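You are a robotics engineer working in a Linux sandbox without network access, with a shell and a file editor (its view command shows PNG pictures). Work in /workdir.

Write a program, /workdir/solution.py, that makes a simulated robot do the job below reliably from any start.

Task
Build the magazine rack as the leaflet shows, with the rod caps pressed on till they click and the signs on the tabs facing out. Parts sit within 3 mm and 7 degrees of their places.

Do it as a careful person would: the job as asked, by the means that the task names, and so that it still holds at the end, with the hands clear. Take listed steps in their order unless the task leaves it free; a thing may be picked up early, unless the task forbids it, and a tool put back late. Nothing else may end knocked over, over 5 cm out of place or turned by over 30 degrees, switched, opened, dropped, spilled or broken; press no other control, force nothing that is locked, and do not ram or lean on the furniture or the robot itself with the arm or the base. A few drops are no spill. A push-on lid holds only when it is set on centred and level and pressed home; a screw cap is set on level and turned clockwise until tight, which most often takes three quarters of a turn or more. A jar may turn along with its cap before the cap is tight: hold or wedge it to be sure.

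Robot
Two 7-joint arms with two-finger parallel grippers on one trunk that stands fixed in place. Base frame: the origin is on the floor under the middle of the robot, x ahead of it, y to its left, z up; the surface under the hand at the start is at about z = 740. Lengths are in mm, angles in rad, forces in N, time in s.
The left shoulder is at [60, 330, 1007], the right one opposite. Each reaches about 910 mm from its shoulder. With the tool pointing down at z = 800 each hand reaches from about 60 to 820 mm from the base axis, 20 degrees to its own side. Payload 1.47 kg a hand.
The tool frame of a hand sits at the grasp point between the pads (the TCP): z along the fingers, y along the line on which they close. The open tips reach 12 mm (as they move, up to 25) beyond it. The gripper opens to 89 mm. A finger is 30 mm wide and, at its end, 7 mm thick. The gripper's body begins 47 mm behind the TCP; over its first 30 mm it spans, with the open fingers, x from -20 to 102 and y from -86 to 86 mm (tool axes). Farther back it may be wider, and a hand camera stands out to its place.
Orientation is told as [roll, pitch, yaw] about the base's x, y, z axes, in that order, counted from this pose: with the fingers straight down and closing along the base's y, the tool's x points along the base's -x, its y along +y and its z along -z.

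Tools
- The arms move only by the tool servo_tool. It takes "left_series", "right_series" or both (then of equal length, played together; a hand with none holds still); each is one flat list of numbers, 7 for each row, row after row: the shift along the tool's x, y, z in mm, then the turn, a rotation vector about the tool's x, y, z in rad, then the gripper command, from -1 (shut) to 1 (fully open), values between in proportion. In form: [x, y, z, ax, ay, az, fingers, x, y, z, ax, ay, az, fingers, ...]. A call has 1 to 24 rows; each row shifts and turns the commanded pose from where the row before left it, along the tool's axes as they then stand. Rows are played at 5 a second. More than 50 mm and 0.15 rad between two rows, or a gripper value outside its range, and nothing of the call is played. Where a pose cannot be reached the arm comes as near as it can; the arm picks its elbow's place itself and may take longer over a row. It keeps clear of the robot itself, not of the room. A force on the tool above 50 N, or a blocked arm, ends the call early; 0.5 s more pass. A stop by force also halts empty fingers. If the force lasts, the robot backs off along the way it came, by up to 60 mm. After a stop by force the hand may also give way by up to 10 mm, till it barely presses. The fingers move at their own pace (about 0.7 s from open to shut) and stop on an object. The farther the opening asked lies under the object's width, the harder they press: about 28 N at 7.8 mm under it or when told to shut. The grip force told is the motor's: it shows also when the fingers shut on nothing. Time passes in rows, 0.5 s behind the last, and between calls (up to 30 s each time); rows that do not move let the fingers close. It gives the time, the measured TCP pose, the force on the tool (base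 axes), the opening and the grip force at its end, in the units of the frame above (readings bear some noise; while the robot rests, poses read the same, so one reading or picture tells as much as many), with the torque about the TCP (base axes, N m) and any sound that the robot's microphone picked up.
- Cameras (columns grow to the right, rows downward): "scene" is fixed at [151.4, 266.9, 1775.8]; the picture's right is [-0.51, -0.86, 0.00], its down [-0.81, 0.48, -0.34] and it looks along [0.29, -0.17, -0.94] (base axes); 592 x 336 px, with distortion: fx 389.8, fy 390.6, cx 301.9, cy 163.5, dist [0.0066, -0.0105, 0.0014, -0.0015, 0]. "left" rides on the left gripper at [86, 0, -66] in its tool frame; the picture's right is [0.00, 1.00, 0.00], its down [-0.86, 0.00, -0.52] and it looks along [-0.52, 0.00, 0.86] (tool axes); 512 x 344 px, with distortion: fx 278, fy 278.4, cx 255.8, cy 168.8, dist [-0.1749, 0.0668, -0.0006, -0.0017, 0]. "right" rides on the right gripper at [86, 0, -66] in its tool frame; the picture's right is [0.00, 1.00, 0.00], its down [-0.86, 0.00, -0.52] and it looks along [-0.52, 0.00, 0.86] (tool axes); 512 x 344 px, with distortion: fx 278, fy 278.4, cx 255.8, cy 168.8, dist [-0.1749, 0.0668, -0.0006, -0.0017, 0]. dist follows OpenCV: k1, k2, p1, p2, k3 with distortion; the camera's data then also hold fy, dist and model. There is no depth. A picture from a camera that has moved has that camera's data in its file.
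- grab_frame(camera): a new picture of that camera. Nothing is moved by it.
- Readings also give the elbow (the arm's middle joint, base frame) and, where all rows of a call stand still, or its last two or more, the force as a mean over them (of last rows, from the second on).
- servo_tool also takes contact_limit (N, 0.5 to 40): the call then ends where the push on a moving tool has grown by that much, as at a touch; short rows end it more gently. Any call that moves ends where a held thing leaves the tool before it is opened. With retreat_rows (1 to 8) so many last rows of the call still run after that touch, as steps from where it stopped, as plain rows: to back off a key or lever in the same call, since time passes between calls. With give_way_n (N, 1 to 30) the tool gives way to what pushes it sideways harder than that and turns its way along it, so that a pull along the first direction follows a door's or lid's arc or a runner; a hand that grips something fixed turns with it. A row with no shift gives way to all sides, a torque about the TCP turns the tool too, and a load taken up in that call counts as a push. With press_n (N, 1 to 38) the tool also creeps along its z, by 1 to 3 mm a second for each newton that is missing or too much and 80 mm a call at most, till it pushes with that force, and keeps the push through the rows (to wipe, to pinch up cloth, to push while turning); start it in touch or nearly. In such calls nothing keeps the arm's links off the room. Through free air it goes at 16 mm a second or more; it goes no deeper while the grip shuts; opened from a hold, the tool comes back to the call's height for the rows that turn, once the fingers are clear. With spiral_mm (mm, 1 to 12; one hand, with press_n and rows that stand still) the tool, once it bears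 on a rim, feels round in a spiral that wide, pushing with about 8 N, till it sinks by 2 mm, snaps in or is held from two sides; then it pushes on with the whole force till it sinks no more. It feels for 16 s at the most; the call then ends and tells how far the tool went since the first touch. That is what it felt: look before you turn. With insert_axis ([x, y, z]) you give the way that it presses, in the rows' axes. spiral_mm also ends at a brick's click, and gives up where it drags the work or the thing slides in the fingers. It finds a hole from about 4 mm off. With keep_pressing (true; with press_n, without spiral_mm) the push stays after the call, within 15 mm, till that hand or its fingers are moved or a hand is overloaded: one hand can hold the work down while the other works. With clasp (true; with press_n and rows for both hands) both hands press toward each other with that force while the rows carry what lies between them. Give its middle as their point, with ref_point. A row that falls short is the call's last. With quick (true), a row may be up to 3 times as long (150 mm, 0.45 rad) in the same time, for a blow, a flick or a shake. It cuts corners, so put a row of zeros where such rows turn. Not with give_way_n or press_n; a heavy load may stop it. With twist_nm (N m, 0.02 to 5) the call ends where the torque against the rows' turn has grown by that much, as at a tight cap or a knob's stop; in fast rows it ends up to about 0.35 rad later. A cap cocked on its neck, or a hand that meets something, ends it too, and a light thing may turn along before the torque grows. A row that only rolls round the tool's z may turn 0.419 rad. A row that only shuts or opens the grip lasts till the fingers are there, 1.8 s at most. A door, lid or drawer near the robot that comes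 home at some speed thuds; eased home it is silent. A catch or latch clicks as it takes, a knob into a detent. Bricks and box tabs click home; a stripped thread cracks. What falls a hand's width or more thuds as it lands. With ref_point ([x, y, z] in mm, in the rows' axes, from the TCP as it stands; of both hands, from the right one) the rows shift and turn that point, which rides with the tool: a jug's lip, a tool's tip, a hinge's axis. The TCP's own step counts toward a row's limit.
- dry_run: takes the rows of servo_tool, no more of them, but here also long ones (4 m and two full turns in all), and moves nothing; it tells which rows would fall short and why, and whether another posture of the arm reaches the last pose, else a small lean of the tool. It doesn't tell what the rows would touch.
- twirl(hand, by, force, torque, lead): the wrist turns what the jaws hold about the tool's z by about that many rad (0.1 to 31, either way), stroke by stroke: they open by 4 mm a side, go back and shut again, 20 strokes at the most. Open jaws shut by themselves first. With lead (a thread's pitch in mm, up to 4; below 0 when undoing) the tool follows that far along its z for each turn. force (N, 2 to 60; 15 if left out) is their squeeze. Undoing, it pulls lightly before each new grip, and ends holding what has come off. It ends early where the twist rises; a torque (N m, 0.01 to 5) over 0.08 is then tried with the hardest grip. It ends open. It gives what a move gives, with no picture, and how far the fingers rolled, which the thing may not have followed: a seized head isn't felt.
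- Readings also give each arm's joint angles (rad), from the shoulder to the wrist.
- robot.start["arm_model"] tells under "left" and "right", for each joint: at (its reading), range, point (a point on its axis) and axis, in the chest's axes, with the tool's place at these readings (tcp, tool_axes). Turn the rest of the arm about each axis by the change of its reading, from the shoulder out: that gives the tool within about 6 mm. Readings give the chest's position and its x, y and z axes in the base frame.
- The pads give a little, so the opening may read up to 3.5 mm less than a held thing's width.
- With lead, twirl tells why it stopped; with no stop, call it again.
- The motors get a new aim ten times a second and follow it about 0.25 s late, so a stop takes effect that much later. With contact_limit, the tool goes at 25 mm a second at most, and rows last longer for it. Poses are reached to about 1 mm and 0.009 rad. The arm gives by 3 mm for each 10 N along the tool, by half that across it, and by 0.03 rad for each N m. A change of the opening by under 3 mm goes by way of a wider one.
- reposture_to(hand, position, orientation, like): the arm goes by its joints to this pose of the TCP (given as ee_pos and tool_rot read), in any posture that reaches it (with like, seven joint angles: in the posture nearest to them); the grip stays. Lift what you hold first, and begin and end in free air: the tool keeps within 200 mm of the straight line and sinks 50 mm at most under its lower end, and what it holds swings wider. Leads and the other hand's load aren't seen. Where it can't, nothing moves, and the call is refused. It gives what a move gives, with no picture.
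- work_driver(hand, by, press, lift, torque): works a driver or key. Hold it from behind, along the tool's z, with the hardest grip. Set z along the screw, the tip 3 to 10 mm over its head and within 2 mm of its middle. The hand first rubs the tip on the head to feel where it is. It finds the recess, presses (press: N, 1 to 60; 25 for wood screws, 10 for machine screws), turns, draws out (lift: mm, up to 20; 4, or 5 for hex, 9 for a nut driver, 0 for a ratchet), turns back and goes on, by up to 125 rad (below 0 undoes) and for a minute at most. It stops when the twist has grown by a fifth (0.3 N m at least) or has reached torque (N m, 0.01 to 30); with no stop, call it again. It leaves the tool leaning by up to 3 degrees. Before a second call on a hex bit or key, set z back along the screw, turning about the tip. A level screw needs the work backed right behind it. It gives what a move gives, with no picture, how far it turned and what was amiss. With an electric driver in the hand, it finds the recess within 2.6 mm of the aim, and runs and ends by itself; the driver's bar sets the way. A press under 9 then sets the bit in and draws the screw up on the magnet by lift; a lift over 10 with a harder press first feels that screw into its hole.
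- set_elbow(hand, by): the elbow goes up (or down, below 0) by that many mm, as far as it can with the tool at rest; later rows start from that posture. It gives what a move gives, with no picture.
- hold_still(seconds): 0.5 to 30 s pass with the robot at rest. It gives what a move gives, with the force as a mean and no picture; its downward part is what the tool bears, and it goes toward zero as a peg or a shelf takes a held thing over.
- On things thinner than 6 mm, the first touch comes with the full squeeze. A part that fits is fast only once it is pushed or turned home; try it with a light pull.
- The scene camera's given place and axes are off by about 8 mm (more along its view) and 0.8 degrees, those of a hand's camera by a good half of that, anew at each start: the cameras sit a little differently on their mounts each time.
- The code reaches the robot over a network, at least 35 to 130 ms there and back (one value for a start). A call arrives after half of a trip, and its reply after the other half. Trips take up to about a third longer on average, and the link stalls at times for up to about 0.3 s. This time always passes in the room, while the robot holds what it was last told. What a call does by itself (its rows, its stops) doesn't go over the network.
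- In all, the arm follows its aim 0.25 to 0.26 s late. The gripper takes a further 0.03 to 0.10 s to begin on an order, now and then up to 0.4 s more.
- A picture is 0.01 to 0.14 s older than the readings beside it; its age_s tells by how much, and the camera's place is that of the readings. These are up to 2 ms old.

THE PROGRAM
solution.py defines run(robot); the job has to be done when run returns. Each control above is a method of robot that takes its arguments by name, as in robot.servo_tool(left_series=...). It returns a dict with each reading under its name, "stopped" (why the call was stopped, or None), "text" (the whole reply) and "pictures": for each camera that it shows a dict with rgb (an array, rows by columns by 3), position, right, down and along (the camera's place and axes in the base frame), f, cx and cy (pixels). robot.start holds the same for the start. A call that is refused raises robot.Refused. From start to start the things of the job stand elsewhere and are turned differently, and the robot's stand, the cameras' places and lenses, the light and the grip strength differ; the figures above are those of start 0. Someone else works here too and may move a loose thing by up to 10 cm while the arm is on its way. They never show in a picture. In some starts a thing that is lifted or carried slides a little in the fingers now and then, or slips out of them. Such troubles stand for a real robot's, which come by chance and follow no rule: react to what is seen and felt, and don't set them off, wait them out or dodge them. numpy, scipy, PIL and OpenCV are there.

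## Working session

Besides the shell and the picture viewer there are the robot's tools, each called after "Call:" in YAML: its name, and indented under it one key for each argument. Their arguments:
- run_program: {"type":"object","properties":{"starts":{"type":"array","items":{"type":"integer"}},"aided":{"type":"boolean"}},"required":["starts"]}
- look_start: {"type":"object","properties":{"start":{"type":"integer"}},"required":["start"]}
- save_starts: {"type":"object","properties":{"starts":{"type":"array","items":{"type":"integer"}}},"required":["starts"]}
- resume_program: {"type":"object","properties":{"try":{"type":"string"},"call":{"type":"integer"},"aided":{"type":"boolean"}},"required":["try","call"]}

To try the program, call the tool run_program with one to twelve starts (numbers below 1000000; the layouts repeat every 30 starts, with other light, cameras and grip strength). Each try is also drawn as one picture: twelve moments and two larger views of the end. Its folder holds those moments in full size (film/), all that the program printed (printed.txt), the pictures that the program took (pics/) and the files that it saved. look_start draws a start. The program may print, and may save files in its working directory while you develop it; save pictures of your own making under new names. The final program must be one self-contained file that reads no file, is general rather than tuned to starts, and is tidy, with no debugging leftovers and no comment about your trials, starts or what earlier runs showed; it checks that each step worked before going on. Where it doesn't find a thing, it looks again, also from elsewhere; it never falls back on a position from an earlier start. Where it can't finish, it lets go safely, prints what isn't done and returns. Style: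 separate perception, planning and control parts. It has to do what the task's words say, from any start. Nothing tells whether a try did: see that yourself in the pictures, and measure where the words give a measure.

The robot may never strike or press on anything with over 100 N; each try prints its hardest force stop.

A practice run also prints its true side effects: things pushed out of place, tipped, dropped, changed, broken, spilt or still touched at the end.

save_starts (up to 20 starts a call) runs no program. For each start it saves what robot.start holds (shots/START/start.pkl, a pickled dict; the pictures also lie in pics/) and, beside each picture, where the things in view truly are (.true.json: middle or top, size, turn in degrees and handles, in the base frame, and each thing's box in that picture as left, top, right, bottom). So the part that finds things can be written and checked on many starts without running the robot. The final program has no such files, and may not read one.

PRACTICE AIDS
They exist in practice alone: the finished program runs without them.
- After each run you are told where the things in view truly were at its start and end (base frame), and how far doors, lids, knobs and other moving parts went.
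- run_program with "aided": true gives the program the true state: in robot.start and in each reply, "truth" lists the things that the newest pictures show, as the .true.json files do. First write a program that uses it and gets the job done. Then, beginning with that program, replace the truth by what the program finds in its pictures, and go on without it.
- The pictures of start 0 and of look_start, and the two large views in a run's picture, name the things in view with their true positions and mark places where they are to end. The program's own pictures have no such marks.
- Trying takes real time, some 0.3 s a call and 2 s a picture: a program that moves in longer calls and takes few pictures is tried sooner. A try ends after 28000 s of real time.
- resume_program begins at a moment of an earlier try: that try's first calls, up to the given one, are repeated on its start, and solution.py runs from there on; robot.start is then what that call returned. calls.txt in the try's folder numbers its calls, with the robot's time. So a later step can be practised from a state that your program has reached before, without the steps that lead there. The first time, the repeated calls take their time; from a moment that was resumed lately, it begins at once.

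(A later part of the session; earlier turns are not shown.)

```bash
cd /workdir; cat src/4_things.py
```

```text
# ---------------------------------------------------------------------------------------------
# Perception: the base and the calibration of the cameras on it
# ---------------------------------------------------------------------------------------------

def slot_rectangles():
    """(x, y, length, width) of the base's slots."""
    return ([(SLOT_X, k * SLOT_PITCH, *SLOT_SIZE) for k in range(-2, 3)]
            + [(TAB_SLOT_X, (k - 1.5) * SLOT_PITCH, *TAB_SLOT_SIZE) for k in range(4)])


def rectangle_outline(x, y, length, width, sense, step):
    pieces = []
    for side in (-1, 1):
        dx, dy = length / 2 - 2, width / 2 - 2
        pieces.append(edge((x - dx, y + side * width / 2, 0), (x + dx, y + side * width / 2, 0),
                           (0, side * sense, 0), step[0]))
        pieces.append(edge((x + side * length / 2, y - dy, 0), (x + side * length / 2, y + dy, 0),
                           (side * sense, 0, 0), step[1]))
    return joined(pieces)


BASE_RIM = rectangle_outline(0, 0, *BASE_SIZE[:2], 1, (12, 8))
BASE_OUTLINE = joined([BASE_RIM, *(rectangle_outline(*slot, -1, (16, 5)) for slot in slot_rectangles())])
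BASE_SHAPE = Shape(lambda eye: BASE_OUTLINE, BRIGHT)


def hidden(points, eye, standing):
    """Which points lie in or behind the plates that stand, each with its pose and a margin for its lean."""
    result = np.zeros(len(points), bool)
    for plate, pose, margin in standing:
        reach = np.array([plate.length / 2 + 2, plate.thickness / 2 + margin])
        box = np.array([(*-reach, -1), (*reach, plate.top_at(plate.length / 4))])
        local = pose.inv() @ points
        shares = (box[:, None] - local) / (pose.inv() @ eye - local + 1e-9)
        enter, leave = shares.min(0).max(1), shares.max(0).min(1)
        result |= (leave > np.maximum(enter, 0)) & (enter < 1)
    return result


def behind(standing, shape, pose):
    """What the standing plates leave to be seen of a shape near this pose."""
    def outline(eye):
        whole = shape.outline(eye)
        return whole.only(~hidden(pose @ whole.points, pose @ eye, standing))
    return Shape(outline, shape.tint)


def relief(grey, valid):
    """Brightness against that of the surroundings, so that shadows count for little."""
    level = np.log(np.maximum(grey, 0) + 10).astype(np.float32)
    weight = valid.astype(np.float32)
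    around = cv2.GaussianBlur(level * weight, (0, 0), 4) / (cv2.GaussianBlur(weight, (0, 0), 4) + 1e-6)
    return np.clip(cv2.GaussianBlur(level, (0, 0), 0.7) - around, -0.3, 0.3) * weight


def base_pattern(yaw, cell):
    """The base as it looks from above when turned so."""
    steps = span(184, cell / 2)
    x, y, _ = (at(yaw=yaw).inv() @ grid(steps, steps)).T
    grey = np.where((np.abs(x) < BASE_SIZE[0] / 2) & (np.abs(y) < BASE_SIZE[1] / 2), 170.0, 80.0)
    for slot_x, slot_y, length, width in slot_rectangles():
        grey[(np.abs(x - slot_x) < length / 2) & (np.abs(y - slot_y) < width / 2)] = 60
    grey = cv2.GaussianBlur(grey.reshape(len(steps), -1), (0, 0), 0.8)[::2, ::2]
    return relief(grey, np.ones_like(grey))


def find_base(view, height=MAT_Z + BASE_SIZE[2]):
    """Searches a whole picture for the base."""
    cell = 2.0
    xs, ys = view.pose.p[0] + span(420, cell), view.pose.p[1] + span(560, cell)
    colours, valid = view.from_above(at(z=height), xs, ys)
    picture = relief(colours @ BRIGHT, valid)
    best = Found(Pose(), -np.inf)
    for yaw in span(45, 1.5):
        pattern = base_pattern(yaw, cell)
        match = cv2.matchTemplate(picture, pattern, cv2.TM_CCORR)
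        row, column = np.array(np.unravel_index(match.argmax(), match.shape)) + len(pattern) // 2
        if match.max() > best.quality:
            best = Found(at(xs[row], ys[column], height, yaw=yaw), match.max())
    return fit([view], BASE_SHAPE, best.pose, (5, 5, 8, 0.5, 0.5, 2))


def refit_base(views, shape, rack):
    """The base near where it stood."""
    return fit(views, shape, rack, (3, 3, 0, 0, 0, 1), reaches=(8, 4, 2.5, 1.5))


def refind_base(views, shape, rack):
    """The base where it stood or, if it fits clearly better there, anywhere around."""
    near = refit_base(views, shape, rack)
    poses = [rack @ at(yaw=yaw) for yaw in span(15, 1.5)]
    candidates = distinct(search(views, shape, poses, grid(span(110, 2.5), span(110, 2.5))), (10, 10, 9), 8)
    far = max((refit_base(views, shape, rough.pose) for rough in candidates), key=lambda found: found.quality)
    return far if far.quality > near.quality + 0.1 else near


def calibrate(views, rack):
    """Finds the cameras' mounting errors and the base's pose from pictures of the base from several sides."""
    cameras = list(dict.fromkeys(view.camera for view in views))
    on_rim = (np.arange(len(BASE_OUTLINE.points)) < len(BASE_RIM.points)).astype(int)
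    level = at(*rack.p, yaw=rack.yaw)
    slack = np.r_[20, 20, 10, 5e-4, 5e-4, 0.05, np.tile([6, 6, 6, 0.01, 0.01, 0.01, 0.4, 0.4], len(cameras))]
    values = np.r_[np.zeros(6), *(np.r_[camera.mount_error, 0, 0] for camera in cameras)]

    def share_of(trial, camera):
        return trial[6:].reshape(-1, 8)[cameras.index(camera)]

    def apply():
        for camera in cameras:
            camera.mount_error = share_of(values, camera)[:6]
        for view in views:
            view.update()

    def misses(trial):
        points = level.nudged(trial) @ BASE_OUTLINE.points
        result = []
        for view, (pixels, normal, found, _) in zip(views, edges):
            own = share_of(trial, view.camera)
            projected = view.project(points, (view.tool @ CAMERA_MOUNT).nudged(own))
            result.append((((projected - pixels) * normal).sum(1) + own[6 + on_rim])[found])
        return np.concatenate(result)

    apply()
    rough = [next(search([view], BASE_SHAPE, [rack], grid(span(14, 1), span(14, 1)))).pose for view in views]
    poses = [fit([view], BASE_SHAPE, pose, (5, 5, 8, 1, 1, 1)).pose for view, pose in zip(views, rough)]
    for reach in (2.5, 2.5, 2, 1.5):
        edges = [nearby_edges(view, BASE_OUTLINE.placed(pose), BRIGHT, reach) for view, pose in zip(views, poses)]
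        for softness in (3, 1, 0.3):
            values = solve(misses, values, slack, softness, worth=150 * len(views))
        apply()
        poses = [level.nudged(values)] * len(views)
    shown = sum(shown.sum() for *_, shown in edges)
    return Found(poses[0], np.sum(np.abs(misses(values)) < 0.7) / max(shown, 1))


# ---------------------------------------------------------------------------------------------
# Perception: the loose parts
# ---------------------------------------------------------------------------------------------

class Colour(NamedTuple):
    hue: float
    hue_slack: float
    least_saturation: float
    tint: tuple

    def matches(self, rgb, leeway=0.0):
        hue, saturation, value = cv2.cvtColor(np.float32(rgb).reshape(1, -1, 3), cv2.COLOR_RGB2HSV)[0].T
        like = np.abs((hue - self.hue + 180) % 360 - 180) < self.hue_slack
        return (like & (saturation > self.least_saturation - leeway) & (value > 15)).reshape(np.shape(rgb)[:-1])


COLOURS = {
    "red": Colour(0, 12, 0.6, (1, -0.6, -0.4)),
    "green": Colour(115, 40, 0.35, (-0.5, 1, -0.5)),
    "pink": Colour(345, 25, 0.27, (0.7, -1, 0.3)),
    "yellow": Colour(44, 14, 0.7, (0.6, 0.4, -1)),
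    "blue": Colour(213, 22, 0.5, (-1, 0, 1)),
    "brown": Colour(18, 9, 0.4, (0.3, -0.3, -0.6)),
}
WOOD = (0.7, 0, -0.7)


def grey_of_mat(views, mat):
    """The colour in which pictures show the grey project board beside the base."""
    beside = mat @ grid(span(150, 20), (-140, -125, 125, 140))
    colours = np.concatenate([view.colours(beside) for view in views])
    colours = colours[colours.sum(1) > 60]
    return np.median(colours / colours.mean(1, keepdims=True), axis=0)


def plate_vertices(plate):
    return np.array([(x, side * plate.thickness / 2, z) for x, z in plate.outline for side in (-1, 1)], float)


def round_vertices(profile):
    turns = np.linspace(0, 2 * np.pi, 20, endpoint=False)
    return np.array([(radius * np.cos(turn), y, radius * np.sin(turn)) for y, radius in profile for turn in turns])


def body_shape(bodies, step, tint=None, shown=None):
    """A thing made of convex bodies; `shown` picks the points of its outline that nothing covers."""
    def outline(eye):
        whole = joined([silhouette(vertices, eye, step) for vertices in bodies])
        return whole.only(shown(*whole.points.T)) if shown else whole
    return Shape(outline, tint)


def top_edge_shape(plate, tint):
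    """The narrow upper face of a standing board, which shows even among other boards."""
    top = plate.outline[2:-2]
    half = plate.thickness / 2
    outline = joined([edge((a[0], side * half, a[1]), (b[0], side * half, b[1]), (0, side, 0), 6)
                      for a, b in zip(top, top[1:]) for side in (-1, 1)])
    return Shape(lambda eye: outline, tint)


def face_shape(plate, step, whole=False):
    """The face of a board that is turned toward the eye; if whole, with its holes and the rim where that shows."""
    corners = np.insert(np.array(plate.outline, float), 1, 0, axis=1)
    spokes = unit(round_vertices([(0, 1)]))[::2]

    def outline(eye):
        near = np.array([0, np.sign(eye[1]) * plate.thickness / 2, 0])
        pieces = []
        for a, b in zip(corners, np.roll(corners, -1, 0)):
            outward = unit(np.cross((0, 1, 0), b - a))
            pieces.append(edge(a + near, b + near, outward, step))
            if whole and unit(eye - (a + b) / 2) @ outward > 0.5:
                pieces.append(edge(a - near, b - near, -unit(near), step))
        for x in (-HOLE_X, HOLE_X) if whole and abs(unit(eye)[1]) > 0.5 else ():
            pieces.append(Outline(near + (x, 0, HOLE_Z) + HOLE_RADIUS * spokes, np.cross(spokes, (0, 1, 0)), -spokes))
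        return joined(pieces)
    return Shape(outline)


def distinct(candidates, apart, count):
    """The first few of the candidates that do not lie on an earlier one."""
    kept = []
    for candidate in candidates:
        if all((np.abs(other.pose.step_to(candidate.pose)[:3]) > apart).any() for other in kept):
            kept.append(candidate)
            if len(kept) == count:
                break
    return kept


def colour_spots(view, colour, plane):
    """Where patches of a colour lie on a plane, in its frame; the purest and largest come first."""
    for leeway in (0, 0.1, 0.2):
        mask = cv2.morphologyEx(np.uint8(colour.matches(view.rgb, leeway)) * view.free, cv2.MORPH_OPEN, np.ones((3, 3)))
        _, _, sizes, centres = cv2.connectedComponentsWithStats(mask)
        areas = sizes[:, cv2.CC_STAT_AREA]
        yield from (view.on_plane(centres[k], plane) for k in np.argsort(-areas) if k and 30 < areas[k] < 5000)


def best_fits(views, shape, candidates, slack):
    fits = [fit(views, shape, candidate.pose, slack) for candidate in candidates]
    for f in fits: note('cand', P6(f.pose), round(f.quality, 2))
    return sorted((found for found in fits if found.quality > GOOD_FIT), key=lambda found: -found.quality)


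def find_boards(views, mat, part):
    """Boards that stand on the project board, left of the base."""
    near = BASE_SIZE[1] / 2 + 10
    shifts = grid(span(96, 8), np.arange(near, near + 350))
    candidates = distinct(search(views, part.at_rest, [mat], shifts), (300, 15, 9), 4)
    return best_fits(views, part.at_rest, candidates, (3, 2, 1, 0, 0, 1))


def find_rods(views, mat, part):
    """Rods that lie on their rests, right of the base."""
    shifts = grid(span(170, 2), span(90, 3) - BASE_SIZE[1] / 2 - ROD_LENGTH - 70, [ROD_REST])
    candidates = distinct(search(views, part.at_rest, [mat], shifts), (15, 300, 9), 3)
    return best_fits(views, part.at_rest, candidates, (2, 3, 1, 0.5, 0, 1))


def find_coloured(views, mat, part):
    """Small parts of one colour that lie or stand on the project board, right of the base."""
    level = mat @ at(z=part.height)
    spots = [Found(level @ Pose(spot), 1) for view in views for spot in colour_spots(view, part.colour, level)
             if -550 < spot[1] < -BASE_SIZE[1] / 2 - 15 and abs(spot[0]) < 220]
    candidates = []
    for spot, _ in distinct(spots, (8, 8, 9), 6):
        poses = [spot @ at(yaw=part.yaw + turn) @ Pose(-part.middle) for turn in span(10, 10)]
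        candidates.append(next(search(views, part.at_rest, poses, grid(span(12, 1), span(12, 1)))))
    return best_fits(views, part.at_rest, distinct(candidates, (10, 10, 9), 4), (2, 2, 0.5, 0.5, 0, 4))


def find_carried(view, part, guess):
    """A part between the fingers, where it may have slid and turned."""
    pads = part.grasp @ at(z=tip_reach(part.width) - 8)
    poses = [guess @ pads @ at(pitch=turn) @ pads.inv() for turn in part.turns]
    rough = next(search([view], part.carried, poses, part.slides))
    fits = (fit([view], part.carried, pose, part.play, reaches=(6, 4, 2.5, 1.5)) for pose in (guess, rough.pose))
    unmoved, moved = fits
    note('   carried', P6(guess.inv() @ unmoved.pose), round(unmoved.quality, 2), P6(guess.inv() @ moved.pose), round(moved.quality, 2))
    return moved if moved.quality > unmoved.quality + 0.05 else unmoved


def sign_pattern(view, poses):
    """The sign on a tab's face for each of its poses, freed of the picture's brightness and contrast."""
    xs, zs = span(10.5, 0.7), SIGN_Z + span(11.2, 0.7)
    face = grid(xs, [TAB.thickness / 2], zs)
    pixels = view.project(np.array([pose @ face for pose in poses]))
    pattern = np.log(view.sample(view.rgb @ LUMA, pixels) + 10).reshape(len(poses), len(xs), len(zs))
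    pattern = ndimage.gaussian_filter(pattern, (0, 0.7, 0.7)) - ndimage.gaussian_filter(pattern, (0, 2, 2))
    return unit(pattern.reshape(len(poses), -1))


def follow_sign(view, sign, guess):
    """A tab between the fingers, by its sign as it looked when the tab was taken."""
    def moved(x, y, z, roll):
        return guess @ at(x, y, z + SIGN_Z, roll=roll) @ at(z=-SIGN_Z)

    def patterns(trials):
        return sign_pattern(view, [moved(*trial) for trial in trials])

    trials = np.insert(grid(span(4, 0.8), np.arange(-14, 4, 0.7), span(12, 4)), 0, 0, axis=1)
    best = trials[np.argmax(patterns(trials) @ sign)]
    reluctance = np.diag([1e-2, 2e-3, 4e-4, 2e-3])
    for _ in range(12):
        slopes = (patterns(best + 0.25 * np.eye(4)) - patterns(best - 0.25 * np.eye(4))) / 0.5
        best = best + np.linalg.solve(slopes @ slopes.T + reluctance,
                                      slopes @ (sign - patterns([best])[0]) - reluctance @ best)
    return Found(moved(*best), patterns([best])[0] @ sign)


def find_along(views, shape, place, reach):
    """A part of the rack that may have shifted across the boards."""
    rough = next(search(views, shape, [place], grid([0], span(reach, 0.5))))
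    return fit(views, shape, rough.pose, (0.5, 2, 0.5, 0, 0, 0.3))
```

```bash
cd /workdir; cat src/4b_strays.py
```

```text
# ---------------------------------------------------------------------------------------------
# Perception: parts that are out of their places
# ---------------------------------------------------------------------------------------------

SKIN = 3.0                         # things are known by their cores, which lie so far under their surfaces


def plate_core(plate):
    points = filled((SKIN - plate.length / 2, 0, SKIN), (plate.length / 2 - SKIN, 0, plate.height - SKIN), 3)
    return points[points[:, 2] <= plate.top_at(points[:, 0]) - SKIN]


def round_core(profile):
    ys, radii = np.transpose(profile)
    points = filled((-radii.max(), ys[0] + SKIN, -radii.max()), (radii.max(), ys[-1] - SKIN, radii.max()), 2)
    return points[np.hypot(points[:, 0], points[:, 2]) <= np.interp(points[:, 1], ys, radii) - SKIN + 0.5]


def box_core(x, y, length, width, height):
    reach = np.array([length, width]) / 2 - SKIN
    return filled((*((x, y) - reach), SKIN), (*((x, y) + reach), height - SKIN), 3)


def screen(x, y, length, width, height):
    """A box as a plate that hides things, with its pose."""
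    return Plate("box", width, ((length / 2 - 2, 0), (length / 2 - 2, height - 2), (0, height - 2))), at(x, y)


def giving_way(plate, pose, points):
    """The least turn about its lower edge (rad) by which a standing board makes room for another's core."""
    x, y, z = (pose.inv() @ points).T
    beside = (np.abs(x) < plate.length / 2 - SKIN) & (z > 0) & (z < plate.top_at(x) - SKIN)
    turns = [-side * np.min((side * y[beside] - plate.thickness + 1) / z[beside], initial=0) for side in (1, -1)]
    return min(turns, key=abs)


class Scene:
    """What is known to stand on the table; `things` are parts with their poses."""

    def __init__(self, mat, rack, things):
        self.mat = mat
        self.standing = [(part.plate, pose, 0) for part, pose in things if part.plate]
        for frame, box in ((rack @ at(z=-BASE_SIZE[2]), (0, 0, *BASE_SIZE)), (mat, TAB_RAIL)):
            plate, pose = screen(*box)
            self.standing.append((plate, frame @ pose, 0))
        self.boards = [(part.plate, pose) for part, pose in things if part.is_board]
        base = box_core(0, 0, *BASE_SIZE) - BASE_SIZE[2] * UP
        for x, y, length, width in slot_rectangles():
            base = base[(np.abs(base[:, :2] - (x, y)) > (length / 2 + SKIN, width / 2 + SKIN)).any(1)]
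        fixed = np.concatenate([rack @ base, *(mat @ box_core(*holder) for holder in HOLDERS)])
        cores = [fixed, *(pose @ part.core for part, pose in things)]
        self.firm = KDTree(np.concatenate([fixed, *(pose @ part.core for part, pose in things if not part.is_board)]))
        self.cores = KDTree(np.concatenate(cores))
        self.owners = np.repeat(np.arange(len(cores)), [len(core) for core in cores])

    def height_over_ground(self, points):
        local = self.mat.inv() @ points
        on_mat = (np.abs(local[:, :2]) < np.array(MAT_SIZE) / 2 + SKIN).all(1)
        return local[:, 2] + np.where(on_mat, 0, MAT_Z - TABLE_Z)

    def clearance(self, balls):
        """The least gap between balls and the things, the ground, the leaflet or what lies off the board's ends."""
        centres, radii = balls[:, :3], balls[:, 3]
        x, y, z = (self.mat.inv() @ centres).T
        gaps = [self.cores.query(centres, distance_upper_bound=80)[0] - SKIN, self.height_over_ground(centres),
                np.maximum(190 + 0.4 * z - 0.9 * x, z - 260), np.maximum(480 - np.abs(y), z - 110)]
        return (np.min(gaps, axis=0) - radii).min()

    def count_between(self, tool, gap):
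        """How many parts there are between the open fingers."""
        between = tool @ filled((-15, -gap / 2, tip_reach(gap) - 45), (15, gap / 2, tip_reach(gap) + 2), 3)
        apart, index = self.cores.query(between, distance_upper_bound=3)
        return np.count_nonzero(np.unique(self.owners[index[apart < 3]]))

    def free_spot(self, part, pose):
        """Where a part can be set down: a board where it lay, a small one right of the base, where most room is."""
        if part.is_board:
            return self.mat @ (self.mat.inv() @ pose @ part.middle * (1, 1, 0))
        owner = self.owners[self.cores.query(pose @ part.middle)[1]]
        spots, around = grid(span(110, 10), span(80, 10) - 265, [5]), grid(span(30, 10), span(30, 10))
        room = KDTree(self.cores.data[self.owners != owner]).query(self.mat @ (spots[:, None] + around))[0]
        return self.mat @ (spots[room.min(1).argmax()] * (1, 1, 0))

    def has_room_for(self, core):
        """Whether a thing can lie there without being in or through another; boards may lean away from it."""
        inside = (self.firm.query(core, distance_upper_bound=9)[0] < 3.3) | (self.height_over_ground(core) < -2)
        return inside.mean() < 0.015 and all(abs(giving_way(*board, core)) < 0.2 for board in self.boards)


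def edge_volume(views, frame, ranges):
    """For each point of a grid, how well the pictures agree that an edge runs through it along x."""
    points = frame @ grid(*ranges)
    total = count = 0
    for view in views:
        right, down = view.slopes(None)
        along = unit(np.subtract(*view.project(frame @ grid((-100, 100), [(frame.inv() @ view.pose.p)[1]]))))
        across, lengthwise = (np.linalg.norm(right * u + down * v, axis=-1) for u, v in (along[::-1] * (1, -1), along))
        strength = np.float32(np.maximum(across - lengthwise, 0))
        pixels = view.project(points)
        shown = view.shows(pixels)
        total, count = total + shown * view.sample(strength / (strength + 0.06), pixels), count + shown
    return (total / np.maximum(count, 3)).reshape([len(values) for values in ranges])


def toppled_poses(views, mat, plate):
    """Poses of a board across the table for which its upper and lower rim lie on edges; the best come first."""
    cell, margin = 2.0, 95
    xs, ys, zs = span(90, 15), span(650, cell), np.arange(-50, 250, cell)
    volume = np.float32(ndimage.maximum_filter(edge_volume(views, mat, (xs, ys, zs)), (1, 3, 3)))
    rims = np.array([(x, 0, z) for x in xs for z in (0, plate.top_at(x))])
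    weights = np.tile((1, 2), len(xs))
    rolls, places = span(98, 2), np.arange(len(ys) - 2 * margin)
    turns = list(product(span(5, 2.5), span(19.5, 1.5)))
    scores, poses = [], []
    for roll in rolls:
        sums = np.zeros((len(turns), len(places), 24), np.float32)
        for total, (pitch, yaw) in zip(sums, turns):
            cells = np.round(at(0, 0, 0, roll, pitch, yaw) @ rims / cell).astype(int) + (0, margin, 25)
            for k, (_, y, z) in enumerate(cells):
                total += weights[k] * volume[k // 2, y:y + len(places), z:z + 24]
        turn, height = np.divmod(sums.transpose(1, 0, 2).reshape(len(places), -1).argmax(1), 24)
        scores.append(sums[turn, places, height])
        poses.append([(SLOT_X / 2, ys[margin + k], cell * height[k], roll, *turns[turn[k]]) for k in places])
    scores = np.array(scores)
    peaks = np.argwhere(scores == ndimage.maximum_filter(scores, (3, 5)))
    return (mat @ at(*poses[roll][place]) for roll, place in peaks[np.argsort(-scores[tuple(peaks.T)])])


def plain_face(views, scene, pose):
    """The share of a board's face, as far as it shows, that looks like wood and is free of edges."""
    face = pose @ grid((-80, -65, -50, 50, 65, 80), [0], np.arange(12, 112, 2))
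    standing = [(plate, place, 5) for plate, place, _ in scene.standing]
    plain = []
    for view in views:
        if abs(unit(view.pose.p - face.mean(0)) @ pose.axes[:, 1]) > 0.3:
            pixels = view.project(face[~hidden(face, view.pose.p, standing)])
            pixels = pixels[view.shows(pixels)]
            red, _, blue = view.sample(view.rgb, pixels).T
            plain += list((view.sample(view.steepness, pixels) < 0.1) & (red > 1.12 * blue))
    return np.mean(plain) if len(plain) > 40 else 0.0


def find_stray_board(views, scene, part):
    """A board that leans or lies on other things, or stands where it should not.

    Many long edges run alike on the table, so its short ones tell it from a chance pair of those.
    """
    def possible(pose):
        return scene.has_room_for(pose @ part.core[::7]) and plain_face(views, scene, pose) > 0.8

    def ends(eye):
        whole = part.whole.outline(eye)
        return whole.only(np.abs(whole.along[:, 2]) > 0.55)

    def settled(near, pose):
        return fit(near, behind(scene.standing, part.whole, pose), pose, (3, 3, 3, 3, 2, 2))

    fits = []
    for pose in islice(filter(possible, islice(toppled_poses(views, scene.mat, part.plate), 400)), 16):
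        near, shape = nearest_views(views, pose @ part.middle, 7), behind(scene.standing, Shape(ends), pose)
        shifted = distinct(search(near, shape, [pose], grid(span(60, 1.5), (-2, 0, 2))), (5, 9, 9), 3)
        pose = max((settled(near, rough.pose) for rough in shifted), key=lambda found: found.quality).pose
        pose, quality = settled(near, pose)
        at_ends = fit(near, behind(scene.standing, Shape(ends), pose), pose, np.zeros(6), reaches=(1.5,)).quality
        if possible(pose):
            fits.append(Found(pose, (quality + at_ends) / 2 * plain_face(near, scene, pose) ** 2))
            note('   stray', P6(scene.mat.inv() @ pose).round(), round(quality, 2), round(at_ends, 2), round(plain_face(near, scene, pose), 2), round(fits[-1].quality, 2))
    return max(fits, key=lambda found: found.quality, default=Found(None, 0))


def nearest_views(views, point, count):
    return sorted(views, key=lambda view: np.linalg.norm((view.pose.p - point)[:2]))[:count]


def colour_crossings(views, scene, colour):
    """Patches of a colour that belong to nothing known, by where the most lines of sight to them meet."""
    rays = [(k, view.pose.p, unit(scene.mat @ spot - view.pose.p))
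            for k, view in enumerate(views) for spot in islice(colour_spots(view, colour, scene.mat), 20)]
    if not rays:
        return []
    owners, eyes, ways = map(np.array, zip(*rays))
    flats = np.eye(3) - ways[:, :, None] * ways[:, None]
    spots = []
    for pair in np.argwhere(np.triu(ways @ ways.T < 0.98) & (owners[:, None] != owners)):
        point = np.linalg.solve(flats[pair].sum(0), np.einsum("nij,nj->i", flats[pair], eyes[pair]))
        misses = np.linalg.norm(np.cross(point - eyes, ways), axis=1)
        if misses[pair].max() < 3 and -5 < scene.height_over_ground(point[None])[0] < 190:
            spots.append(Found(Pose(point), len(set(owners[misses < 4])) - misses[pair].max() / 10))
    spots = distinct(sorted(spots, key=lambda spot: -spot.quality), (20, 20, 40), 30)
    return [spot.pose.p for spot in spots
            if scene.cores.query(spot.pose.p)[0] > 3.5 and abs((scene.mat.inv() @ spot.pose.p)[0]) < 230]


def find_stray_at(views, scene, part, spot):
    """A small part whose coloured patch is at this spot, however it lies."""
    def shape_at(pose):
        return behind(scene.standing, part.whole, pose)

    poses = [Pose(spot) @ attitude @ Pose(-part.middle) for attitude in part.attitudes()]
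    shifts = grid(span(4.5, 1.5), span(4.5, 1.5), span(2, 2))
    rough = []
    for pose in poses:
        scores = np.mean([edge_strength(view, shape_at(pose), pose, shifts) for view in views], axis=0)
        rough.append(Found(pose.shifted(shifts[scores.argmax()]), scores.max()))
    rough.sort(key=lambda found: -found.quality)
    fits = [fit(views, shape_at(pose), pose, (3, 3, 3, 12, 12, 12)) for pose, _ in rough[:8]]
    best = max(fits, key=lambda found: found.quality * scene.has_room_for(found.pose @ part.core))
    if part.reversal:
        fits = [fit(views, shape_at(pose), pose, (1, 1, 1, 3, 3, 3), reaches=(2.5, 1.5))
                for pose in (best.pose, best.pose @ part.reversal)]
        note('   reversal', [round(f.quality, 2) for f in fits])
        best = max(fits, key=lambda found: found.quality)
    note('   stray', P6(scene.mat.inv() @ best.pose), round(best.quality, 2))
    return Found(sign_side(views, levelled(best.pose)), best.quality) if part.plate else best


def levelled(tab):
    """A tab that is nearly flat lies quite flat, since no step on the table is that low."""
    middle = tab @ at(z=TAB.height / 2)
    tilt = np.cross(middle.axes[:, 1], UP) * np.sign(middle.axes[2, 1])
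    if np.linalg.norm(tilt) > 0.11:
        return tab
    return Pose(middle.p, rotation(tilt) @ middle.axes) @ at(z=-TAB.height / 2)


def sign_side(views, tab):
    """The pose of a tab that has been found by its outline, turned so that its sign is on the right face."""
    view = max(views, key=lambda view: abs(unit(view.pose.p - tab.p) @ tab.axes[:, 1]))
    if (view.pose.p - tab.p) @ tab.axes[:, 1] < 0:
        tab = tab @ at(yaw=180)
    colours = view.colours(tab @ grid(span(12, 1), [TAB.thickness / 2], SIGN_Z + span(12, 1)))
    variety = np.linalg.norm((colours / (colours.sum(1, keepdims=True) + 1)).std(0)) if len(colours) else 0
    note('   sign', round(variety, 3))
    return tab if variety > 0.02 else tab @ at(yaw=180)


def leaning(views, part, upright):
    """A board in a slot or a fork, where it has some play, by its top."""
    found = find_along(nearest_views(views, upright.p, 3), part.at_rest, upright, 19)
    lean = upright.step_to(found.pose)[1] / part.plate.height
    return Found(upright.nudged((0, 0, 0, -lean, 0, 0)), found.quality)


def boards_in_forks(views, mat):
    for fork in FORKS:
        for part in (END_BOARD_PART, DIVIDER_PART):
            pose, quality = leaning(views, part, mat @ at(y=fork))
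            note('   fork', fork, part.name, P6(pose)[3], round(quality, 2))
            if quality > GOOD_FIT:
                yield part, pose
                break


def find_stray(views, scene, part):
    """The pose of such a part that is not among the things known; None if there is none to be seen."""
    if part.is_board:
        finds = [find_stray_board(views, scene, part)]
    else:
        finds = (find_stray_at(nearest_views(views, spot, 5), scene, part, spot)
                 for spot in colour_crossings(views, scene, part.colour)[:4])
    return next((found.pose for found in finds if found.quality > 0.5), None)


def take_stock(views, mat, rack, built, doubted):
    """All parts with their poses, and those among them that are neither in the rack nor in their holders.

    Parts of the doubted kind are taken for strays wherever they are.
    """
    seen, unseen, strays = [], [], []
    for part, place in built:
        pose, quality = leaning(views, part, rack @ place) if part.is_board else (rack @ place, 1)
        (seen if quality > FAIR_FIT else unseen).append((part, pose if quality > FAIR_FIT else rack @ place))

    def lacking(kind):
        return kind.count - sum(part is kind for part, _ in seen + unseen + strays)

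    for part, pose in boards_in_forks(views, mat):
        if lacking(part) and part is not doubted:
            seen.append((part, pose))
    for part in KIT:
        if lacking(part) and part is not doubted and not part.is_board:
            finds = part.finder(nearest_views(views, mat @ (0, -260, 0), 3), mat, part)
            seen += [(part, found.pose) for found in finds[:lacking(part)]]
    for part in KIT:
        while lacking(part) and (pose := find_stray(views, Scene(mat, rack, seen + strays), part)):
            strays.append((part, pose))
            seen = [(kind, place.nudged((0, 0, 0, giving_way(kind.plate, place, pose @ part.core), 0, 0))
                     if kind.is_board and part.is_board else place) for kind, place in seen]
        if lacking(part): note('   lacking', part.name, lacking(part))
    return seen + unseen + strays, strays
```

```bash
cd /workdir; cat src/5_plan.py src/5b_rescue.py
```

```text
# ---------------------------------------------------------------------------------------------
# Planning: poses of the tool, grasps and places
# ---------------------------------------------------------------------------------------------

SHOULDERS = {"left": np.array([60.0, 330.0, 1007.0]), "right": np.array([60.0, -330.0, 1007.0])}
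CAMERA_DIP = 58.8                  # how far the camera looks below the level when the fingers point down
DIP = 4.5                          # how deep a tilted plate's corner goes into its slot at first
BOARD_DEPTH = 19.5                 # how far the fingers reach down over a board: to the end boards' handle holes
DEPTH_SLACK = 3.5                  # off that by more, a board is gripped afresh
PRESSED_IN = 0.6                   # how much lower a corner reads than the face on which it has stopped


def tool_at(place, yaw, lean=0.0):
    """Fingers down, with the camera looking toward the yaw; a lean swings both that way."""
    return at(*place, pitch=-lean, yaw=yaw) @ FINGERS_DOWN


def viewpoint(target, apart, yaw, dip):
    """The tool's pose from which its camera looks at a point."""
    axes = (tool_at((0, 0, 0), yaw, CAMERA_DIP - dip) @ CAMERA_MOUNT).axes
    return Pose(np.array(target) - apart * axes[:, 2], axes) @ CAMERA_MOUNT.inv()


def upright_posture(side, tool):
    """Rough joint angles for a pose, with the elbow over the line from the shoulder to the hand."""
    dx, dy, _ = tool.p - SHOULDERS[side]
    sense = 1 if side == "right" else -1
    azimuth = np.arctan2(dy, dx)
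    wrist = (sense * (azimuth - np.radians(tool.yaw))) % (2 * np.pi) - np.pi
    return [float(sense * azimuth), 0.0, 0.0, 2.0, 0.0, 1.1, float(wrist)]


def pinch(point, yaw, lean, width, depth):
    """The tool's pose in which the shut fingers' tips reach so far past a point."""
    return tool_at(point, yaw, lean) @ at(z=depth - tip_reach(width))


class Part(NamedTuple):
    """How a kind of part is found and taken."""
    name: str
    count: int
    core: np.ndarray
    finder: Callable
    lookouts: list                 # sets of viewpoints in the rack's frame, to be tried in turn
    at_rest: Shape
    carried: Shape
    whole: Shape
    grasp: Pose                    # the tool in the part's frame
    width: float                   # between the fingers
    opening: float
    middle: np.ndarray             # of its coloured patch, in its frame
    attitudes: Callable = None     # the ways in which it may come to lie,
    reversal: Pose = None          # a half turn that hardly changes its outline,
    symmetries: tuple = (Pose(),)  # and the turns that change nothing
    slides: np.ndarray = None      # the shifts that it may make between the pads,
    turns: tuple = (0,)            # its turns there,
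    play: tuple = None             # and the slack for fitting it there
    plate: Plate = None
    colour: Colour = None
    height: float = 0.0            # of its middle over the project board, when it is in its holder
    yaw: float = 0.0

    @property
    def is_board(self):
        return self.plate in (DIVIDER, END_BOARD)


DOWNWARD = grid(zs=np.arange(-14, 3.1, 0.5))
ROLLED = tuple(at(pitch=turn) for turn in range(0, 360, 15))


def plate_attitudes():
    leans = [Pose(), *(at(roll=lean, yaw=yaw) for lean in (22, 45, 68, 90) for yaw in range(0, 360, 30))]
    return [lean @ at(roll=90) @ at(pitch=turn) for lean in leans for turn in range(0, 180, 15)]


def board_part(plate, count, tint):
    lookouts = [[viewpoint((x, y, 110), apart, 180, 80) for y in ys]
                for x, apart, ys in ((0, 270, (170, 260, 350)), (30, 300, (400, 300, 200)))]
    return Part(plate.name, count, plate_core(plate), find_boards, lookouts,
                at_rest=top_edge_shape(plate, tint), carried=face_shape(plate, 6), whole=face_shape(plate, 8, True),
                grasp=pinch((0, 0, plate.height), 180, 0, plate.thickness, BOARD_DEPTH),
                width=plate.thickness, opening=22, middle=plate.height / 2 * UP, symmetries=(Pose(), at(yaw=180)),
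                slides=grid(span(15, 1.5), [0], span(21, 1.5)), turns=span(12, 0.75), play=(2, 0.3, 2, 0.2, 1, 0.1),
                plate=plate)


def rod_part():
    bodies = [round_vertices(ROD_SHAFT), round_vertices(ROD_HEAD)]
    lookouts = [[viewpoint((70, -275, 0), 250, 90, 75)],
                [viewpoint((0, -300, 0), 330, 90, 80), viewpoint((60, -300, 0), 330, 130, 70)]]
    return Part("rod", 2, np.r_[round_core(ROD_SHAFT), round_core(ROD_HEAD)], find_rods, lookouts,
                at_rest=body_shape(bodies, 4, WOOD), whole=body_shape(bodies, 3),
                carried=body_shape(bodies, 3, None, lambda x, y, z: (y > 80) | (np.hypot(x, z) > 5)),
                grasp=pinch((0, -18.5, 0), 90, 25, 22, 9), width=22, opening=40,
                middle=np.array([0, -10.0, 0]), symmetries=ROLLED,
                attitudes=lambda: [at(roll=rise, yaw=yaw) for rise in (-2.5, 2, 7) for yaw in range(0, 360, 2)],
                slides=DOWNWARD, turns=span(12, 0.75), play=(0.1, 0.1, 1.5, 2, 0, 1), colour=COLOURS["brown"])


def cap_part():
    red = COLOURS["red"]
    body = [round_vertices(CAP_BODY)]
    lookouts = [[viewpoint((-20, -260, 0), 240, 270, 55)], [viewpoint((20, -250, 0), 320, 250, 60)]]
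    return Part("rod cap", 2, round_core(CAP_BODY), find_coloured, lookouts,
                at_rest=body_shape(body, 2, red.tint), carried=body_shape(body, 2), whole=body_shape(body, 2, red.tint),
                grasp=pinch((0, 16.5, 0), 270, 8, 22, 3.8), width=22, opening=40,
                middle=np.array([0, 11.0, 0]), symmetries=ROLLED, reversal=at(y=22, yaw=180),
                attitudes=lambda: [at(roll=90), *(at(yaw=yaw) for yaw in range(0, 180, 10))],
                slides=DOWNWARD, play=(0.5, 1.5, 1.5, 0.5, 0, 1), colour=red, height=11)


def tab_part(name):
    colour = COLOURS[name]
    body = [plate_vertices(TAB)]
    lookouts = [[viewpoint((-105, -250, 0), 270, 0, 66)], [viewpoint((-90, -240, 0), 340, -25, 68)]]
    return Part(f"{name} tab", 1, plate_core(TAB), find_coloured, lookouts,
                at_rest=body_shape(body, 2, colour.tint, lambda x, y, z: z > 12), carried=None,
                whole=body_shape(body, 2, colour.tint),
                grasp=pinch((0, 6, TAB.height), -90, 13, TAB.length, 22), width=TAB.length, opening=48,
                middle=24 * UP, attitudes=plate_attitudes, reversal=at(z=TAB.height, pitch=180),
                plate=TAB, colour=colour, height=24, yaw=90)


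def squared_by_pads(part, held):
    """The pads centre a part and set it square; it keeps only its shift and its turn in their plane."""
    return Pose().nudged(Pose().step_to(held @ part.grasp) * (1, 0, 1, 0, 1, 0)) @ part.grasp.inv()


DIVIDER_PART = board_part(DIVIDER, len(DIVIDER_SLOTS), BRIGHT)
END_BOARD_PART = board_part(END_BOARD, len(END_BOARD_SLOTS), None)
ROD_PART = rod_part()
CAP_PART = cap_part()
TAB_PARTS = [tab_part(colour) for colour in TABS_FROM_LEFT]
KIT = [DIVIDER_PART, END_BOARD_PART, ROD_PART, CAP_PART, *TAB_PARTS]
HEAD_END = body_shape([round_vertices(ROD_HEAD)], 2, None, lambda x, y, z: y < -5)
CAP_END = body_shape([round_vertices(CAP_BODY)], 2, CAP_PART.colour.tint, lambda x, y, z: y > 8)

# (target on the rack, distance, yaw, dip)
CALIBRATION_SIGHTS = {
    "left": (((30, -50, 0), 300, 180, 58), ((-50, 50, 0), 270, 180, 85), ((0, 0, 0), 330, 270, 85),
             ((0, 30, 0), 330, 235, 55), ((0, -30, 0), 330, 115, 70)),
    "right": (((0, 0, 0), 330, 170, 85), ((50, -50, 0), 300, 130, 60), ((-50, -50, 0), 290, 90, 74),
              ((0, 0, 0), 330, 90, 45)),
}
OVER_ALL = END_BOARD.height + 45   # with the TCP so high over the base, a hand and a small part clear every board
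CLEAR_OF_RACK = -210.0             # and right of this y they pass beside it
INSPECTION = at(SLOT_X, 2 * SLOT_PITCH, END_BOARD.height - 5)
INSPECTOR = viewpoint((SLOT_X, 30, 120), 420, 90, 40)
WATCH_POST = viewpoint((SLOT_X, -100, 40), 320, 90, 75)
TOP_VIEW, LEFT_VIEW, RIGHT_VIEW = (viewpoint((SLOT_X, y, 100), 300, 180, 85) for y in (40, 115, -115))
PARKING = {"left": tool_at((0, 230, 290), 180), "right": tool_at((0, -400, 290), 90)}
# The boards hide most of the base from above; these places show its rim.
BASE_FROM_RIGHT = [INSPECTOR, viewpoint((-30, -100, 0), 420, 90, 62)]
BASE_FROM_FRONT = [viewpoint((-130, -40, 0), 330, 0, 66), viewpoint((-130, 30, 0), 380, 0, 72)]
LANE_X, LANE_Z = -144.0, 80.0      # the TCP carries tabs along here, low in front of the boards
# From here the hands can go on with a part that they have got back.
RESUMING = {**PARKING, "tabs": tool_at((-140, -200, 300), 0)}


def board_slot(index):
    return at(SLOT_X, index * SLOT_PITCH)


def tab_slot(index):
    """Counted from the left; a tab's y axis points out of its sign."""
    return at(TAB_SLOT_X, (1.5 - index) * SLOT_PITCH, yaw=90)


def seated(slot):
    return slot @ at(z=-SLOT_DEPTH)


def rod_place(end):
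    """At the near (-1) or far (1) end of the boards."""
    return at(SLOT_X + end * HOLE_X, min(END_BOARD_SLOTS) * SLOT_PITCH - END_BOARD.thickness / 2, HOLE_Z - SLOT_DEPTH)


def cap_place(rod):
    return rod @ at(y=ROD_LENGTH - CAP_BORE_DEPTH)


def clear_of_rack(part, pose):
    """Whether a rod or a cap is out of the boards and off the rods."""
    tip = pose @ (0, ROD_LENGTH if part is ROD_PART else 0, 0)
    return tip[2] > HOLE_Z + 10 or not rod_place(1).p[1] < tip[1] < rod_place(1).p[1] + ROD_LENGTH + 3


def tilted_in(slot, plate, inset, across, lift, tilt):
    """A plate with one lower corner dipped into its slot, when the lift is 0; it tilts about the slot's rim."""
    rim = np.array([-plate.length / 2, 0, DIP])
    return slot @ at(rim[0] + inset, across, lift, pitch=-tilt) @ Pose(-rim)


def next_try(misses):
    """Where across a slot to try, given the places at which the plate stood on the rim."""
    spots = span(5, 0.1)
    belief = (1 + (spots / 0.8) ** 2) ** -1.5
    for miss in misses:
        belief *= 1 - 0.8 * np.exp(-0.5 * ((spots - miss) / 0.55) ** 2)
    return spots[ndimage.gaussian_filter1d(belief, 6).argmax()]


def route(start, end):
    """The corners of a way in the rack's frame: up, across and down. Right of the rack it may stay lower."""
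    def raised(pose, height=None):
        return pose.shifted(UP * max(0.0, (height or (OVER_ALL if pose.p[1] > CLEAR_OF_RACK else 110)) - pose.p[2]))

    up, down = raised(start), raised(end)
    if (up.p[1] > CLEAR_OF_RACK) == (down.p[1] > CLEAR_OF_RACK):
        return [up, down, end]
    border = up.nudged(up.step_to(down) * (CLEAR_OF_RACK - up.p[1]) / (down.p[1] - up.p[1]))
    return [up, raised(border, OVER_ALL), down, end]


def lane(start, end):
    """The corners of a tab's way in the rack's frame: up, out to the front, along the rack and down."""
    return [Pose((*start.p[:2], max(start.p[2], LANE_Z)), start.axes),
            Pose((LANE_X, start.p[1], max(start.p[2], LANE_Z)), end.axes),
            *(Pose((LANE_X, pose.p[1], LANE_Z), end.axes) for pose in (start, end)), end]


def stands_in_slot(tab, place):
    """Whether a tab has slid into its own slot; it may still need to be pressed home."""
    return (np.abs(place.step_to(tab)) < (3, 3, 8, 0.16, 0.12, 0.15)).all()


# ---------------------------------------------------------------------------------------------
# Planning: getting back a part that is out of its place
# ---------------------------------------------------------------------------------------------

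STANDOFF = 45.0                    # from so far a hand comes along its fingers
FREE_HEIGHT = 175.0                # nothing stands higher over the base
ARM_LENGTH = 635.0                 # from the shoulder to the wrist, which lies
WRIST_BACK, WRIST_ASIDE = 247.0, 76.0      # so far behind the TCP and beside the tool's axis
RETREATS = {"left": tool_at((400, 600, TABLE_Z + 340), 180), "right": tool_at((450, -600, TABLE_Z + 340), 90)}
SURVEYS = {side: [viewpoint((-30, y, 0), 380, 180, 70) if k % 2 else viewpoint((-40, y, 0), 400, 180, 90)
                  for k, y in enumerate(ys)]
           for side, ys in (("left", range(420, -61, -80)), ("right", range(-140, -381, -80)))}
FRONT_SURVEY = [viewpoint((-125, y, 0), 320, 0, 72) for y in range(-350, 71, 70)]


def balls(low, high, radius):
    """Balls (x, y, z, radius) that fill a box."""
    centres = filled(np.add(low, radius), np.subtract(high, radius), 1.3 * radius)
    return np.c_[centres, np.full(len(centres), radius)]


@cache
def hand_balls(gap):
    """The fingers, the gripper's body, its camera and the wrist, in the tool's frame."""
    tip, half = tip_reach(gap), gap / 2
    finger = np.concatenate([balls((-15.5, half, tip - 16), (15.5, half + 6.5, tip), 3.25),
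                             balls((-15.5, half, tip - 46), (15.5, half + 12.5, tip - 12), 6.25),
                             balls((-18, half, tip - 66), (18, half + 28, tip - 42), 11),
                             balls((-18, half, tip - 90), (18, half + 50, tip - 58), 14)])
    return np.concatenate([finger, finger * (1, -1, 1, 1),
                           balls((-31, -55, -160), (38, 55, -43), 15), balls((-60, -22, -127), (-20, 22, -80), 14),
                           balls((25, -25, -133), (113, 25, -55), 16), balls((-62, -62, -400), (62, 62, -160), 62)])


def hand_at(tool, gap):
    hand = hand_balls(round(gap))
    return np.c_[tool @ hand[:, :3], hand[:, 3]]


def attitude_of(side, tool):
    """A tool's tilt from the vertical, its heading as the wrist must count it, and the wrist's turn."""
    axis = tool.axes[:, 2]
    tilt = unit(np.cross(axis, UP)) * np.arccos(np.clip(-axis[2], -1, 1))
    heading = Pose(axes=rotation(-tilt) @ tool.axes @ FINGERS_DOWN.axes).yaw
    dx, dy, _ = tool.p - 200 * axis - SHOULDERS[side]
    azimuth = np.degrees(np.arctan2(dy, dx))
    wrist = (heading - azimuth) % 360
    return tilt, azimuth + wrist, wrist - 180


def wrist_allows(side, tool):
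    return abs(attitude_of(side, tool)[2]) < 160


def within_reach(side, tool):
    """A pose, drawn level toward the shoulder if the arm is too short for it."""
    for _ in range(40):
        wrist = tool @ Pose((0, 0, -WRIST_BACK))
        x, y, z = wrist.inv() @ SHOULDERS[side]
        if np.hypot(np.hypot(x, y) - WRIST_ASIDE, z) < ARM_LENGTH:
            break
        tool = tool.shifted(5 * unit((SHOULDERS[side] - wrist.p) * (1, 1, 0)))
    return tool


def high_way(side, start, end, load, floor):
    """Poses up from the start and on to over the end, with the hand and the points of its load above a floor."""
    first, last = (np.r_[tool.p, *attitude_of(side, tool)[:2]] for tool in (start, end))
    way = []
    for values in np.linspace(first, last, 9):
        tool = Pose(values[:3], rotation(values[3:6])) @ tool_at((0, 0, 0), values[6])
        hand = hand_at(tool, 40)
        lowest = np.r_[hand[:, 2] - hand[:, 3], (tool @ load)[:, 2]].min()
        way.append(tool.shifted(max(0.0, floor - lowest) * UP))
    rise = between(start, way[0], 1 + int(distance(start, way[0]) / 60))
    return [within_reach(side, tool) for tool in rise + way[1:-1]] + way[-1:]


class Pick(NamedTuple):
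    """A way to take a part: the tool in the part's frame as it comes and once it has shut."""
    tool: Pose
    grasp: Pose
    width: float
    opening: float
    cost: float = 0.0
    grounded: bool = False         # whether the finger tips go down to what the part lies on
    scoop: float = 0.0             # the angle (rad) at which the fingers come to a board,
    depth: float = 0.0             # and how far it is to reach in between them

    def depth_at(self, gap):
        """How far a scooped board does reach in, by the gap at which it has wedged the fingers."""
        return ((gap + PAD_GIVE) * np.cos(self.scoop) - self.width) / np.sin(self.scoop)


def usual_picks(part):
    """The usual grasp, also higher up or less open. A tab may be taken from farther in front."""
    swivels = product((0, 8, 16), (0, 4)) if part.plate is TAB else [(0, 0)]
    for symmetry, lift, opening, (swivel, aside) in product(part.symmetries, (0, 3, 6),
                                                            (part.opening, part.width + 7), swivels):
        grasp = symmetry @ part.grasp @ at(aside, 0, tip_reach(0), pitch=-swivel) @ at(z=-tip_reach(0) - lift)
        yield Pick(grasp, grasp, part.width, opening, (lift + swivel + aside) / 6 + (opening < part.opening) - 1)


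@cache
def rim_picks(plate, scoops=(0, -12, 12, -25, 25, -38, 38, -50, 50), bites=(BOARD_DEPTH, 13.5, 8), plays=(8, 3)):
    """Pads on both faces of a board. One that lies flat is scooped: the fingers come at an angle to it."""
    spots = [spot for x in (0, -45, 45, -80, 80, -112, 112) for spot in ((x, plate.top_at(x), 0), (x, 0, 180))]
    spots += [(side * plate.length / 2, z, side * 90) for side in (-1, 1) for z in (25, 45, 65, 85, 105)]
    half, picks = plate.thickness / 2, []
    for (x, z, inward), flip in product(spots, (180, 0)):
        lever = np.hypot(x, z - plate.height / 2)
        for slant in (0, -25, 25, -50, 50) + (-60, 60, -70, 70) * (abs(inward) == 90):
            rim = at(x, 0, z, pitch=inward + slant) @ tool_at((0, 0, 0), flip)
            askew, square = abs(np.sin(np.radians(slant))), np.cos(np.radians(slant))
            for scoop, bite, play in product(np.radians(scoops), bites, plays):
                sine, cosine, depth = abs(np.sin(scoop)), np.cos(scoop), (bite - 12 * askew) / square
                near = half * cosine + play + 15 * askew / square * sine
                far = (half + play + (depth + 15 * askew / square) * sine) / cosine
                shift = (0, np.sign(scoop) * (far - near) / 2, depth - tip_reach(near + far))
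                cost = 3 * abs(scoop) + (BOARD_DEPTH - bite) / 5 + abs(slant) / 40 + (8 - play) / 4 + lever / 80
                if near + far < 70 and (sine < 0.5 or depth > 9 and askew < 0.5):
                    picks.append(Pick(rim.nudged((0, 0, 0, scoop, 0, 0)) @ Pose(shift),
                                      rim @ Pose((0, 0, depth - tip_reach(0))), plate.thickness, near + far, cost,
                                      scoop=abs(scoop), depth=depth))
    return picks


def flat_picks(plate):
    """Pads on two opposite edges of a small plate that lies flat, with a corner of each down to the ground."""
    for face, turn, corner, lean, flip in product((0, 180), (0, 90, 180, 270), (-6, 5, 15), (0, 15, 30), (0, 180)):
        width = plate.height if turn % 180 else plate.length
        flat = at(z=plate.height / 2, yaw=face) @ at(roll=-90) @ at(yaw=turn + 90)
        pads = flat @ at(corner, 0, 0.6 - plate.thickness / 2, pitch=lean) @ at(x=-15)
        grasp = pads @ pinch((0, 0, 0), flip, 0, width, 0)
        yield Pick(grasp, grasp, width, width + 13, lean / 10 + (corner != 15) / 2, grounded=True)


def picks_of(part):
    return [*usual_picks(part), *(rim_picks(part.plate) if part.is_board else flat_picks(TAB) if part.plate else ())]


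def hoisting(part, pose, tool, pick):
    """The tool's way up that turns a board, if it lies low, into line with the fingers while its foot stays put."""
    aligned = tool @ pick.grasp.inv()
    turn = rotvec_of(aligned.axes @ pose.axes.T)
    arm = tool @ (0, 0, tip_reach(0)) - pose @ part.core[(aligned @ part.core)[:, 2].argmin()]
    arc = [tool.shifted(rotation(share * turn) @ arm - arm) for share in np.linspace(0.2, 1, 5)]
    return arc if pick.scoop and abs(pose.axes[2, 1]) > 0.7 and arc[-1].p[2] > tool.p[2] + 20 else []


def as_picked(part, pick):
    """The part as it is held after a pick. A board may have turned far between the pads."""
    return part._replace(grasp=pick.grasp, width=pick.width, opening=pick.opening,
                         turns=span(45, 1.5), play=(2, 1.5, 2, 1, 1, 1))


def usual_hold(part, grasp):
    """The part's pose in the tool's frame if the grasp is much like its usual one, else None."""
    for symmetry in part.symmetries:
        usual = symmetry @ part.grasp
        step = usual.step_to(grasp)
        if distance(usual, grasp) < 16 and (np.abs(step[3:]) < (0.1, 0.3 if part.plate is TAB else 0.1, 0.1)).all():
            return grasp.inv() @ symmetry
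    return None


def hands_apart(first, second, margin):
    """Whether two hands can hold a part at once, both from above."""
    if not 35 < angle_between(first.grasp.axes[:, 2], second.grasp.axes[:, 2]) < 160:
        return False
    one, other = (np.r_[hand_at(pick.grasp, pick.opening), hand_at(pick.grasp, pick.width)] for pick in (first, second))
    return (distance_matrix(one[:, :3], other[:, :3]) - one[:, 3:] - other[:, 3]).min() > margin


def final_takes(part, pick):
    """The usual grasps in which the other hand can take a part over."""
    grasps = [symmetry @ part.grasp @ at(z=-2 if part.is_board else -4) for symmetry in part.symmetries]
    takes = [Pick(grasp, grasp, part.width, 40 if part.is_board else 46) for grasp in grasps]
    return [take for take in takes if part.plate and hands_apart(pick, take, 12 if part.is_board else 5)]


def passing_takes(part, pick):
    """The grasps in which the other hand can take a board over so as to give it back in the usual one."""
    def awkwardness(take):
        angles = [angle_between(take.grasp.axes[:, 2], other.axes[:, 2]) for other in (pick.grasp, part.grasp)]
        return take.cost + sum(abs(angle - 70) for angle in angles) / 30

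    takes = sorted(rim_picks(part.plate, (0,), (BOARD_DEPTH + 2,), (17,)) if part.is_board else (), key=awkwardness)
    return islice((take for take in takes if hands_apart(pick, take, 12) and final_takes(part, take)), 6)


def meeting_place(left_grasp, right_grasp, point, yaw):
    """The pose of a part that both hands hold from above, each from its own side."""
    left, right = left_grasp.axes[:, 2], right_grasp.axes[:, 2]
    y, z = unit(right - left), -unit(left + right)
    return at(*point, yaw=yaw) @ Pose((left_grasp.p + right_grasp.p) / 2, np.c_[np.cross(y, z), y, z]).inv()


def room_to_come(scene, tool, gap):
    """The least room that a hand has on its way down and then along its fingers, to take one part alone."""
    before = tool @ Pose((0, 0, -STANDOFF))
    room = np.inf
    for pose in chain((tool @ Pose((0, 0, -back)) for back in (3, 12, 26)),
                      (before.shifted(height * UP) for height in range(0, 150, 20))):
        room = min(room, scene.clearance(hand_at(pose, gap)))
        if room < 1:
            return 0
    return room if scene.count_between(tool, gap) < 2 else 0


def passing_cost(part, pick, side, worker):
    """What it takes to get a part from this grasp into the worker's usual one."""
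    if side == worker:
        return 0 if usual_hold(part, pick.grasp) else 3 if part.is_board else 9
    return 1.5 if final_takes(part, pick) else np.inf if part.is_board else 9


def ranked_picks(scene, part, poses, worker):
    """The ways to take a stray part, as (side of the hand, the part's pose, pick); the easiest come first."""
    queue = []
    for pose, pick in product(poses, picks_of(part)):
        tilt = np.arccos(np.clip(-pose.axes[2] @ pick.tool.axes[:, 2], -1, 1))
        if tilt < 1.4:
            heappush(queue, (pick.cost + 1.3 * tilt + tilt ** 2, len(queue), "", pose, pick))
    while queue:
        cost, number, side, pose, pick = heappop(queue)
        if side:
            note('   option', round(cost, 1))
            yield side, pose, pick
        elif (room := room_to_come(scene, pose @ pick.tool, pick.opening)) > 1:
            for side in SHOULDERS:
                strain = (attitude_of(side, pose @ pick.tool)[2] / 140) ** 4
                extra = max(0.0, 5 - room) / 2 + strain + passing_cost(part, pick, side, worker)
                if wrist_allows(side, pose @ pick.tool) and extra < np.inf:
                    heappush(queue, (cost + extra, number, side, pose, pick))


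def is_near(tool, others, shift, turn):
    return any(distance(tool, other) < shift and np.abs(tool.axes - other.axes).max() < turn for other in others)
```

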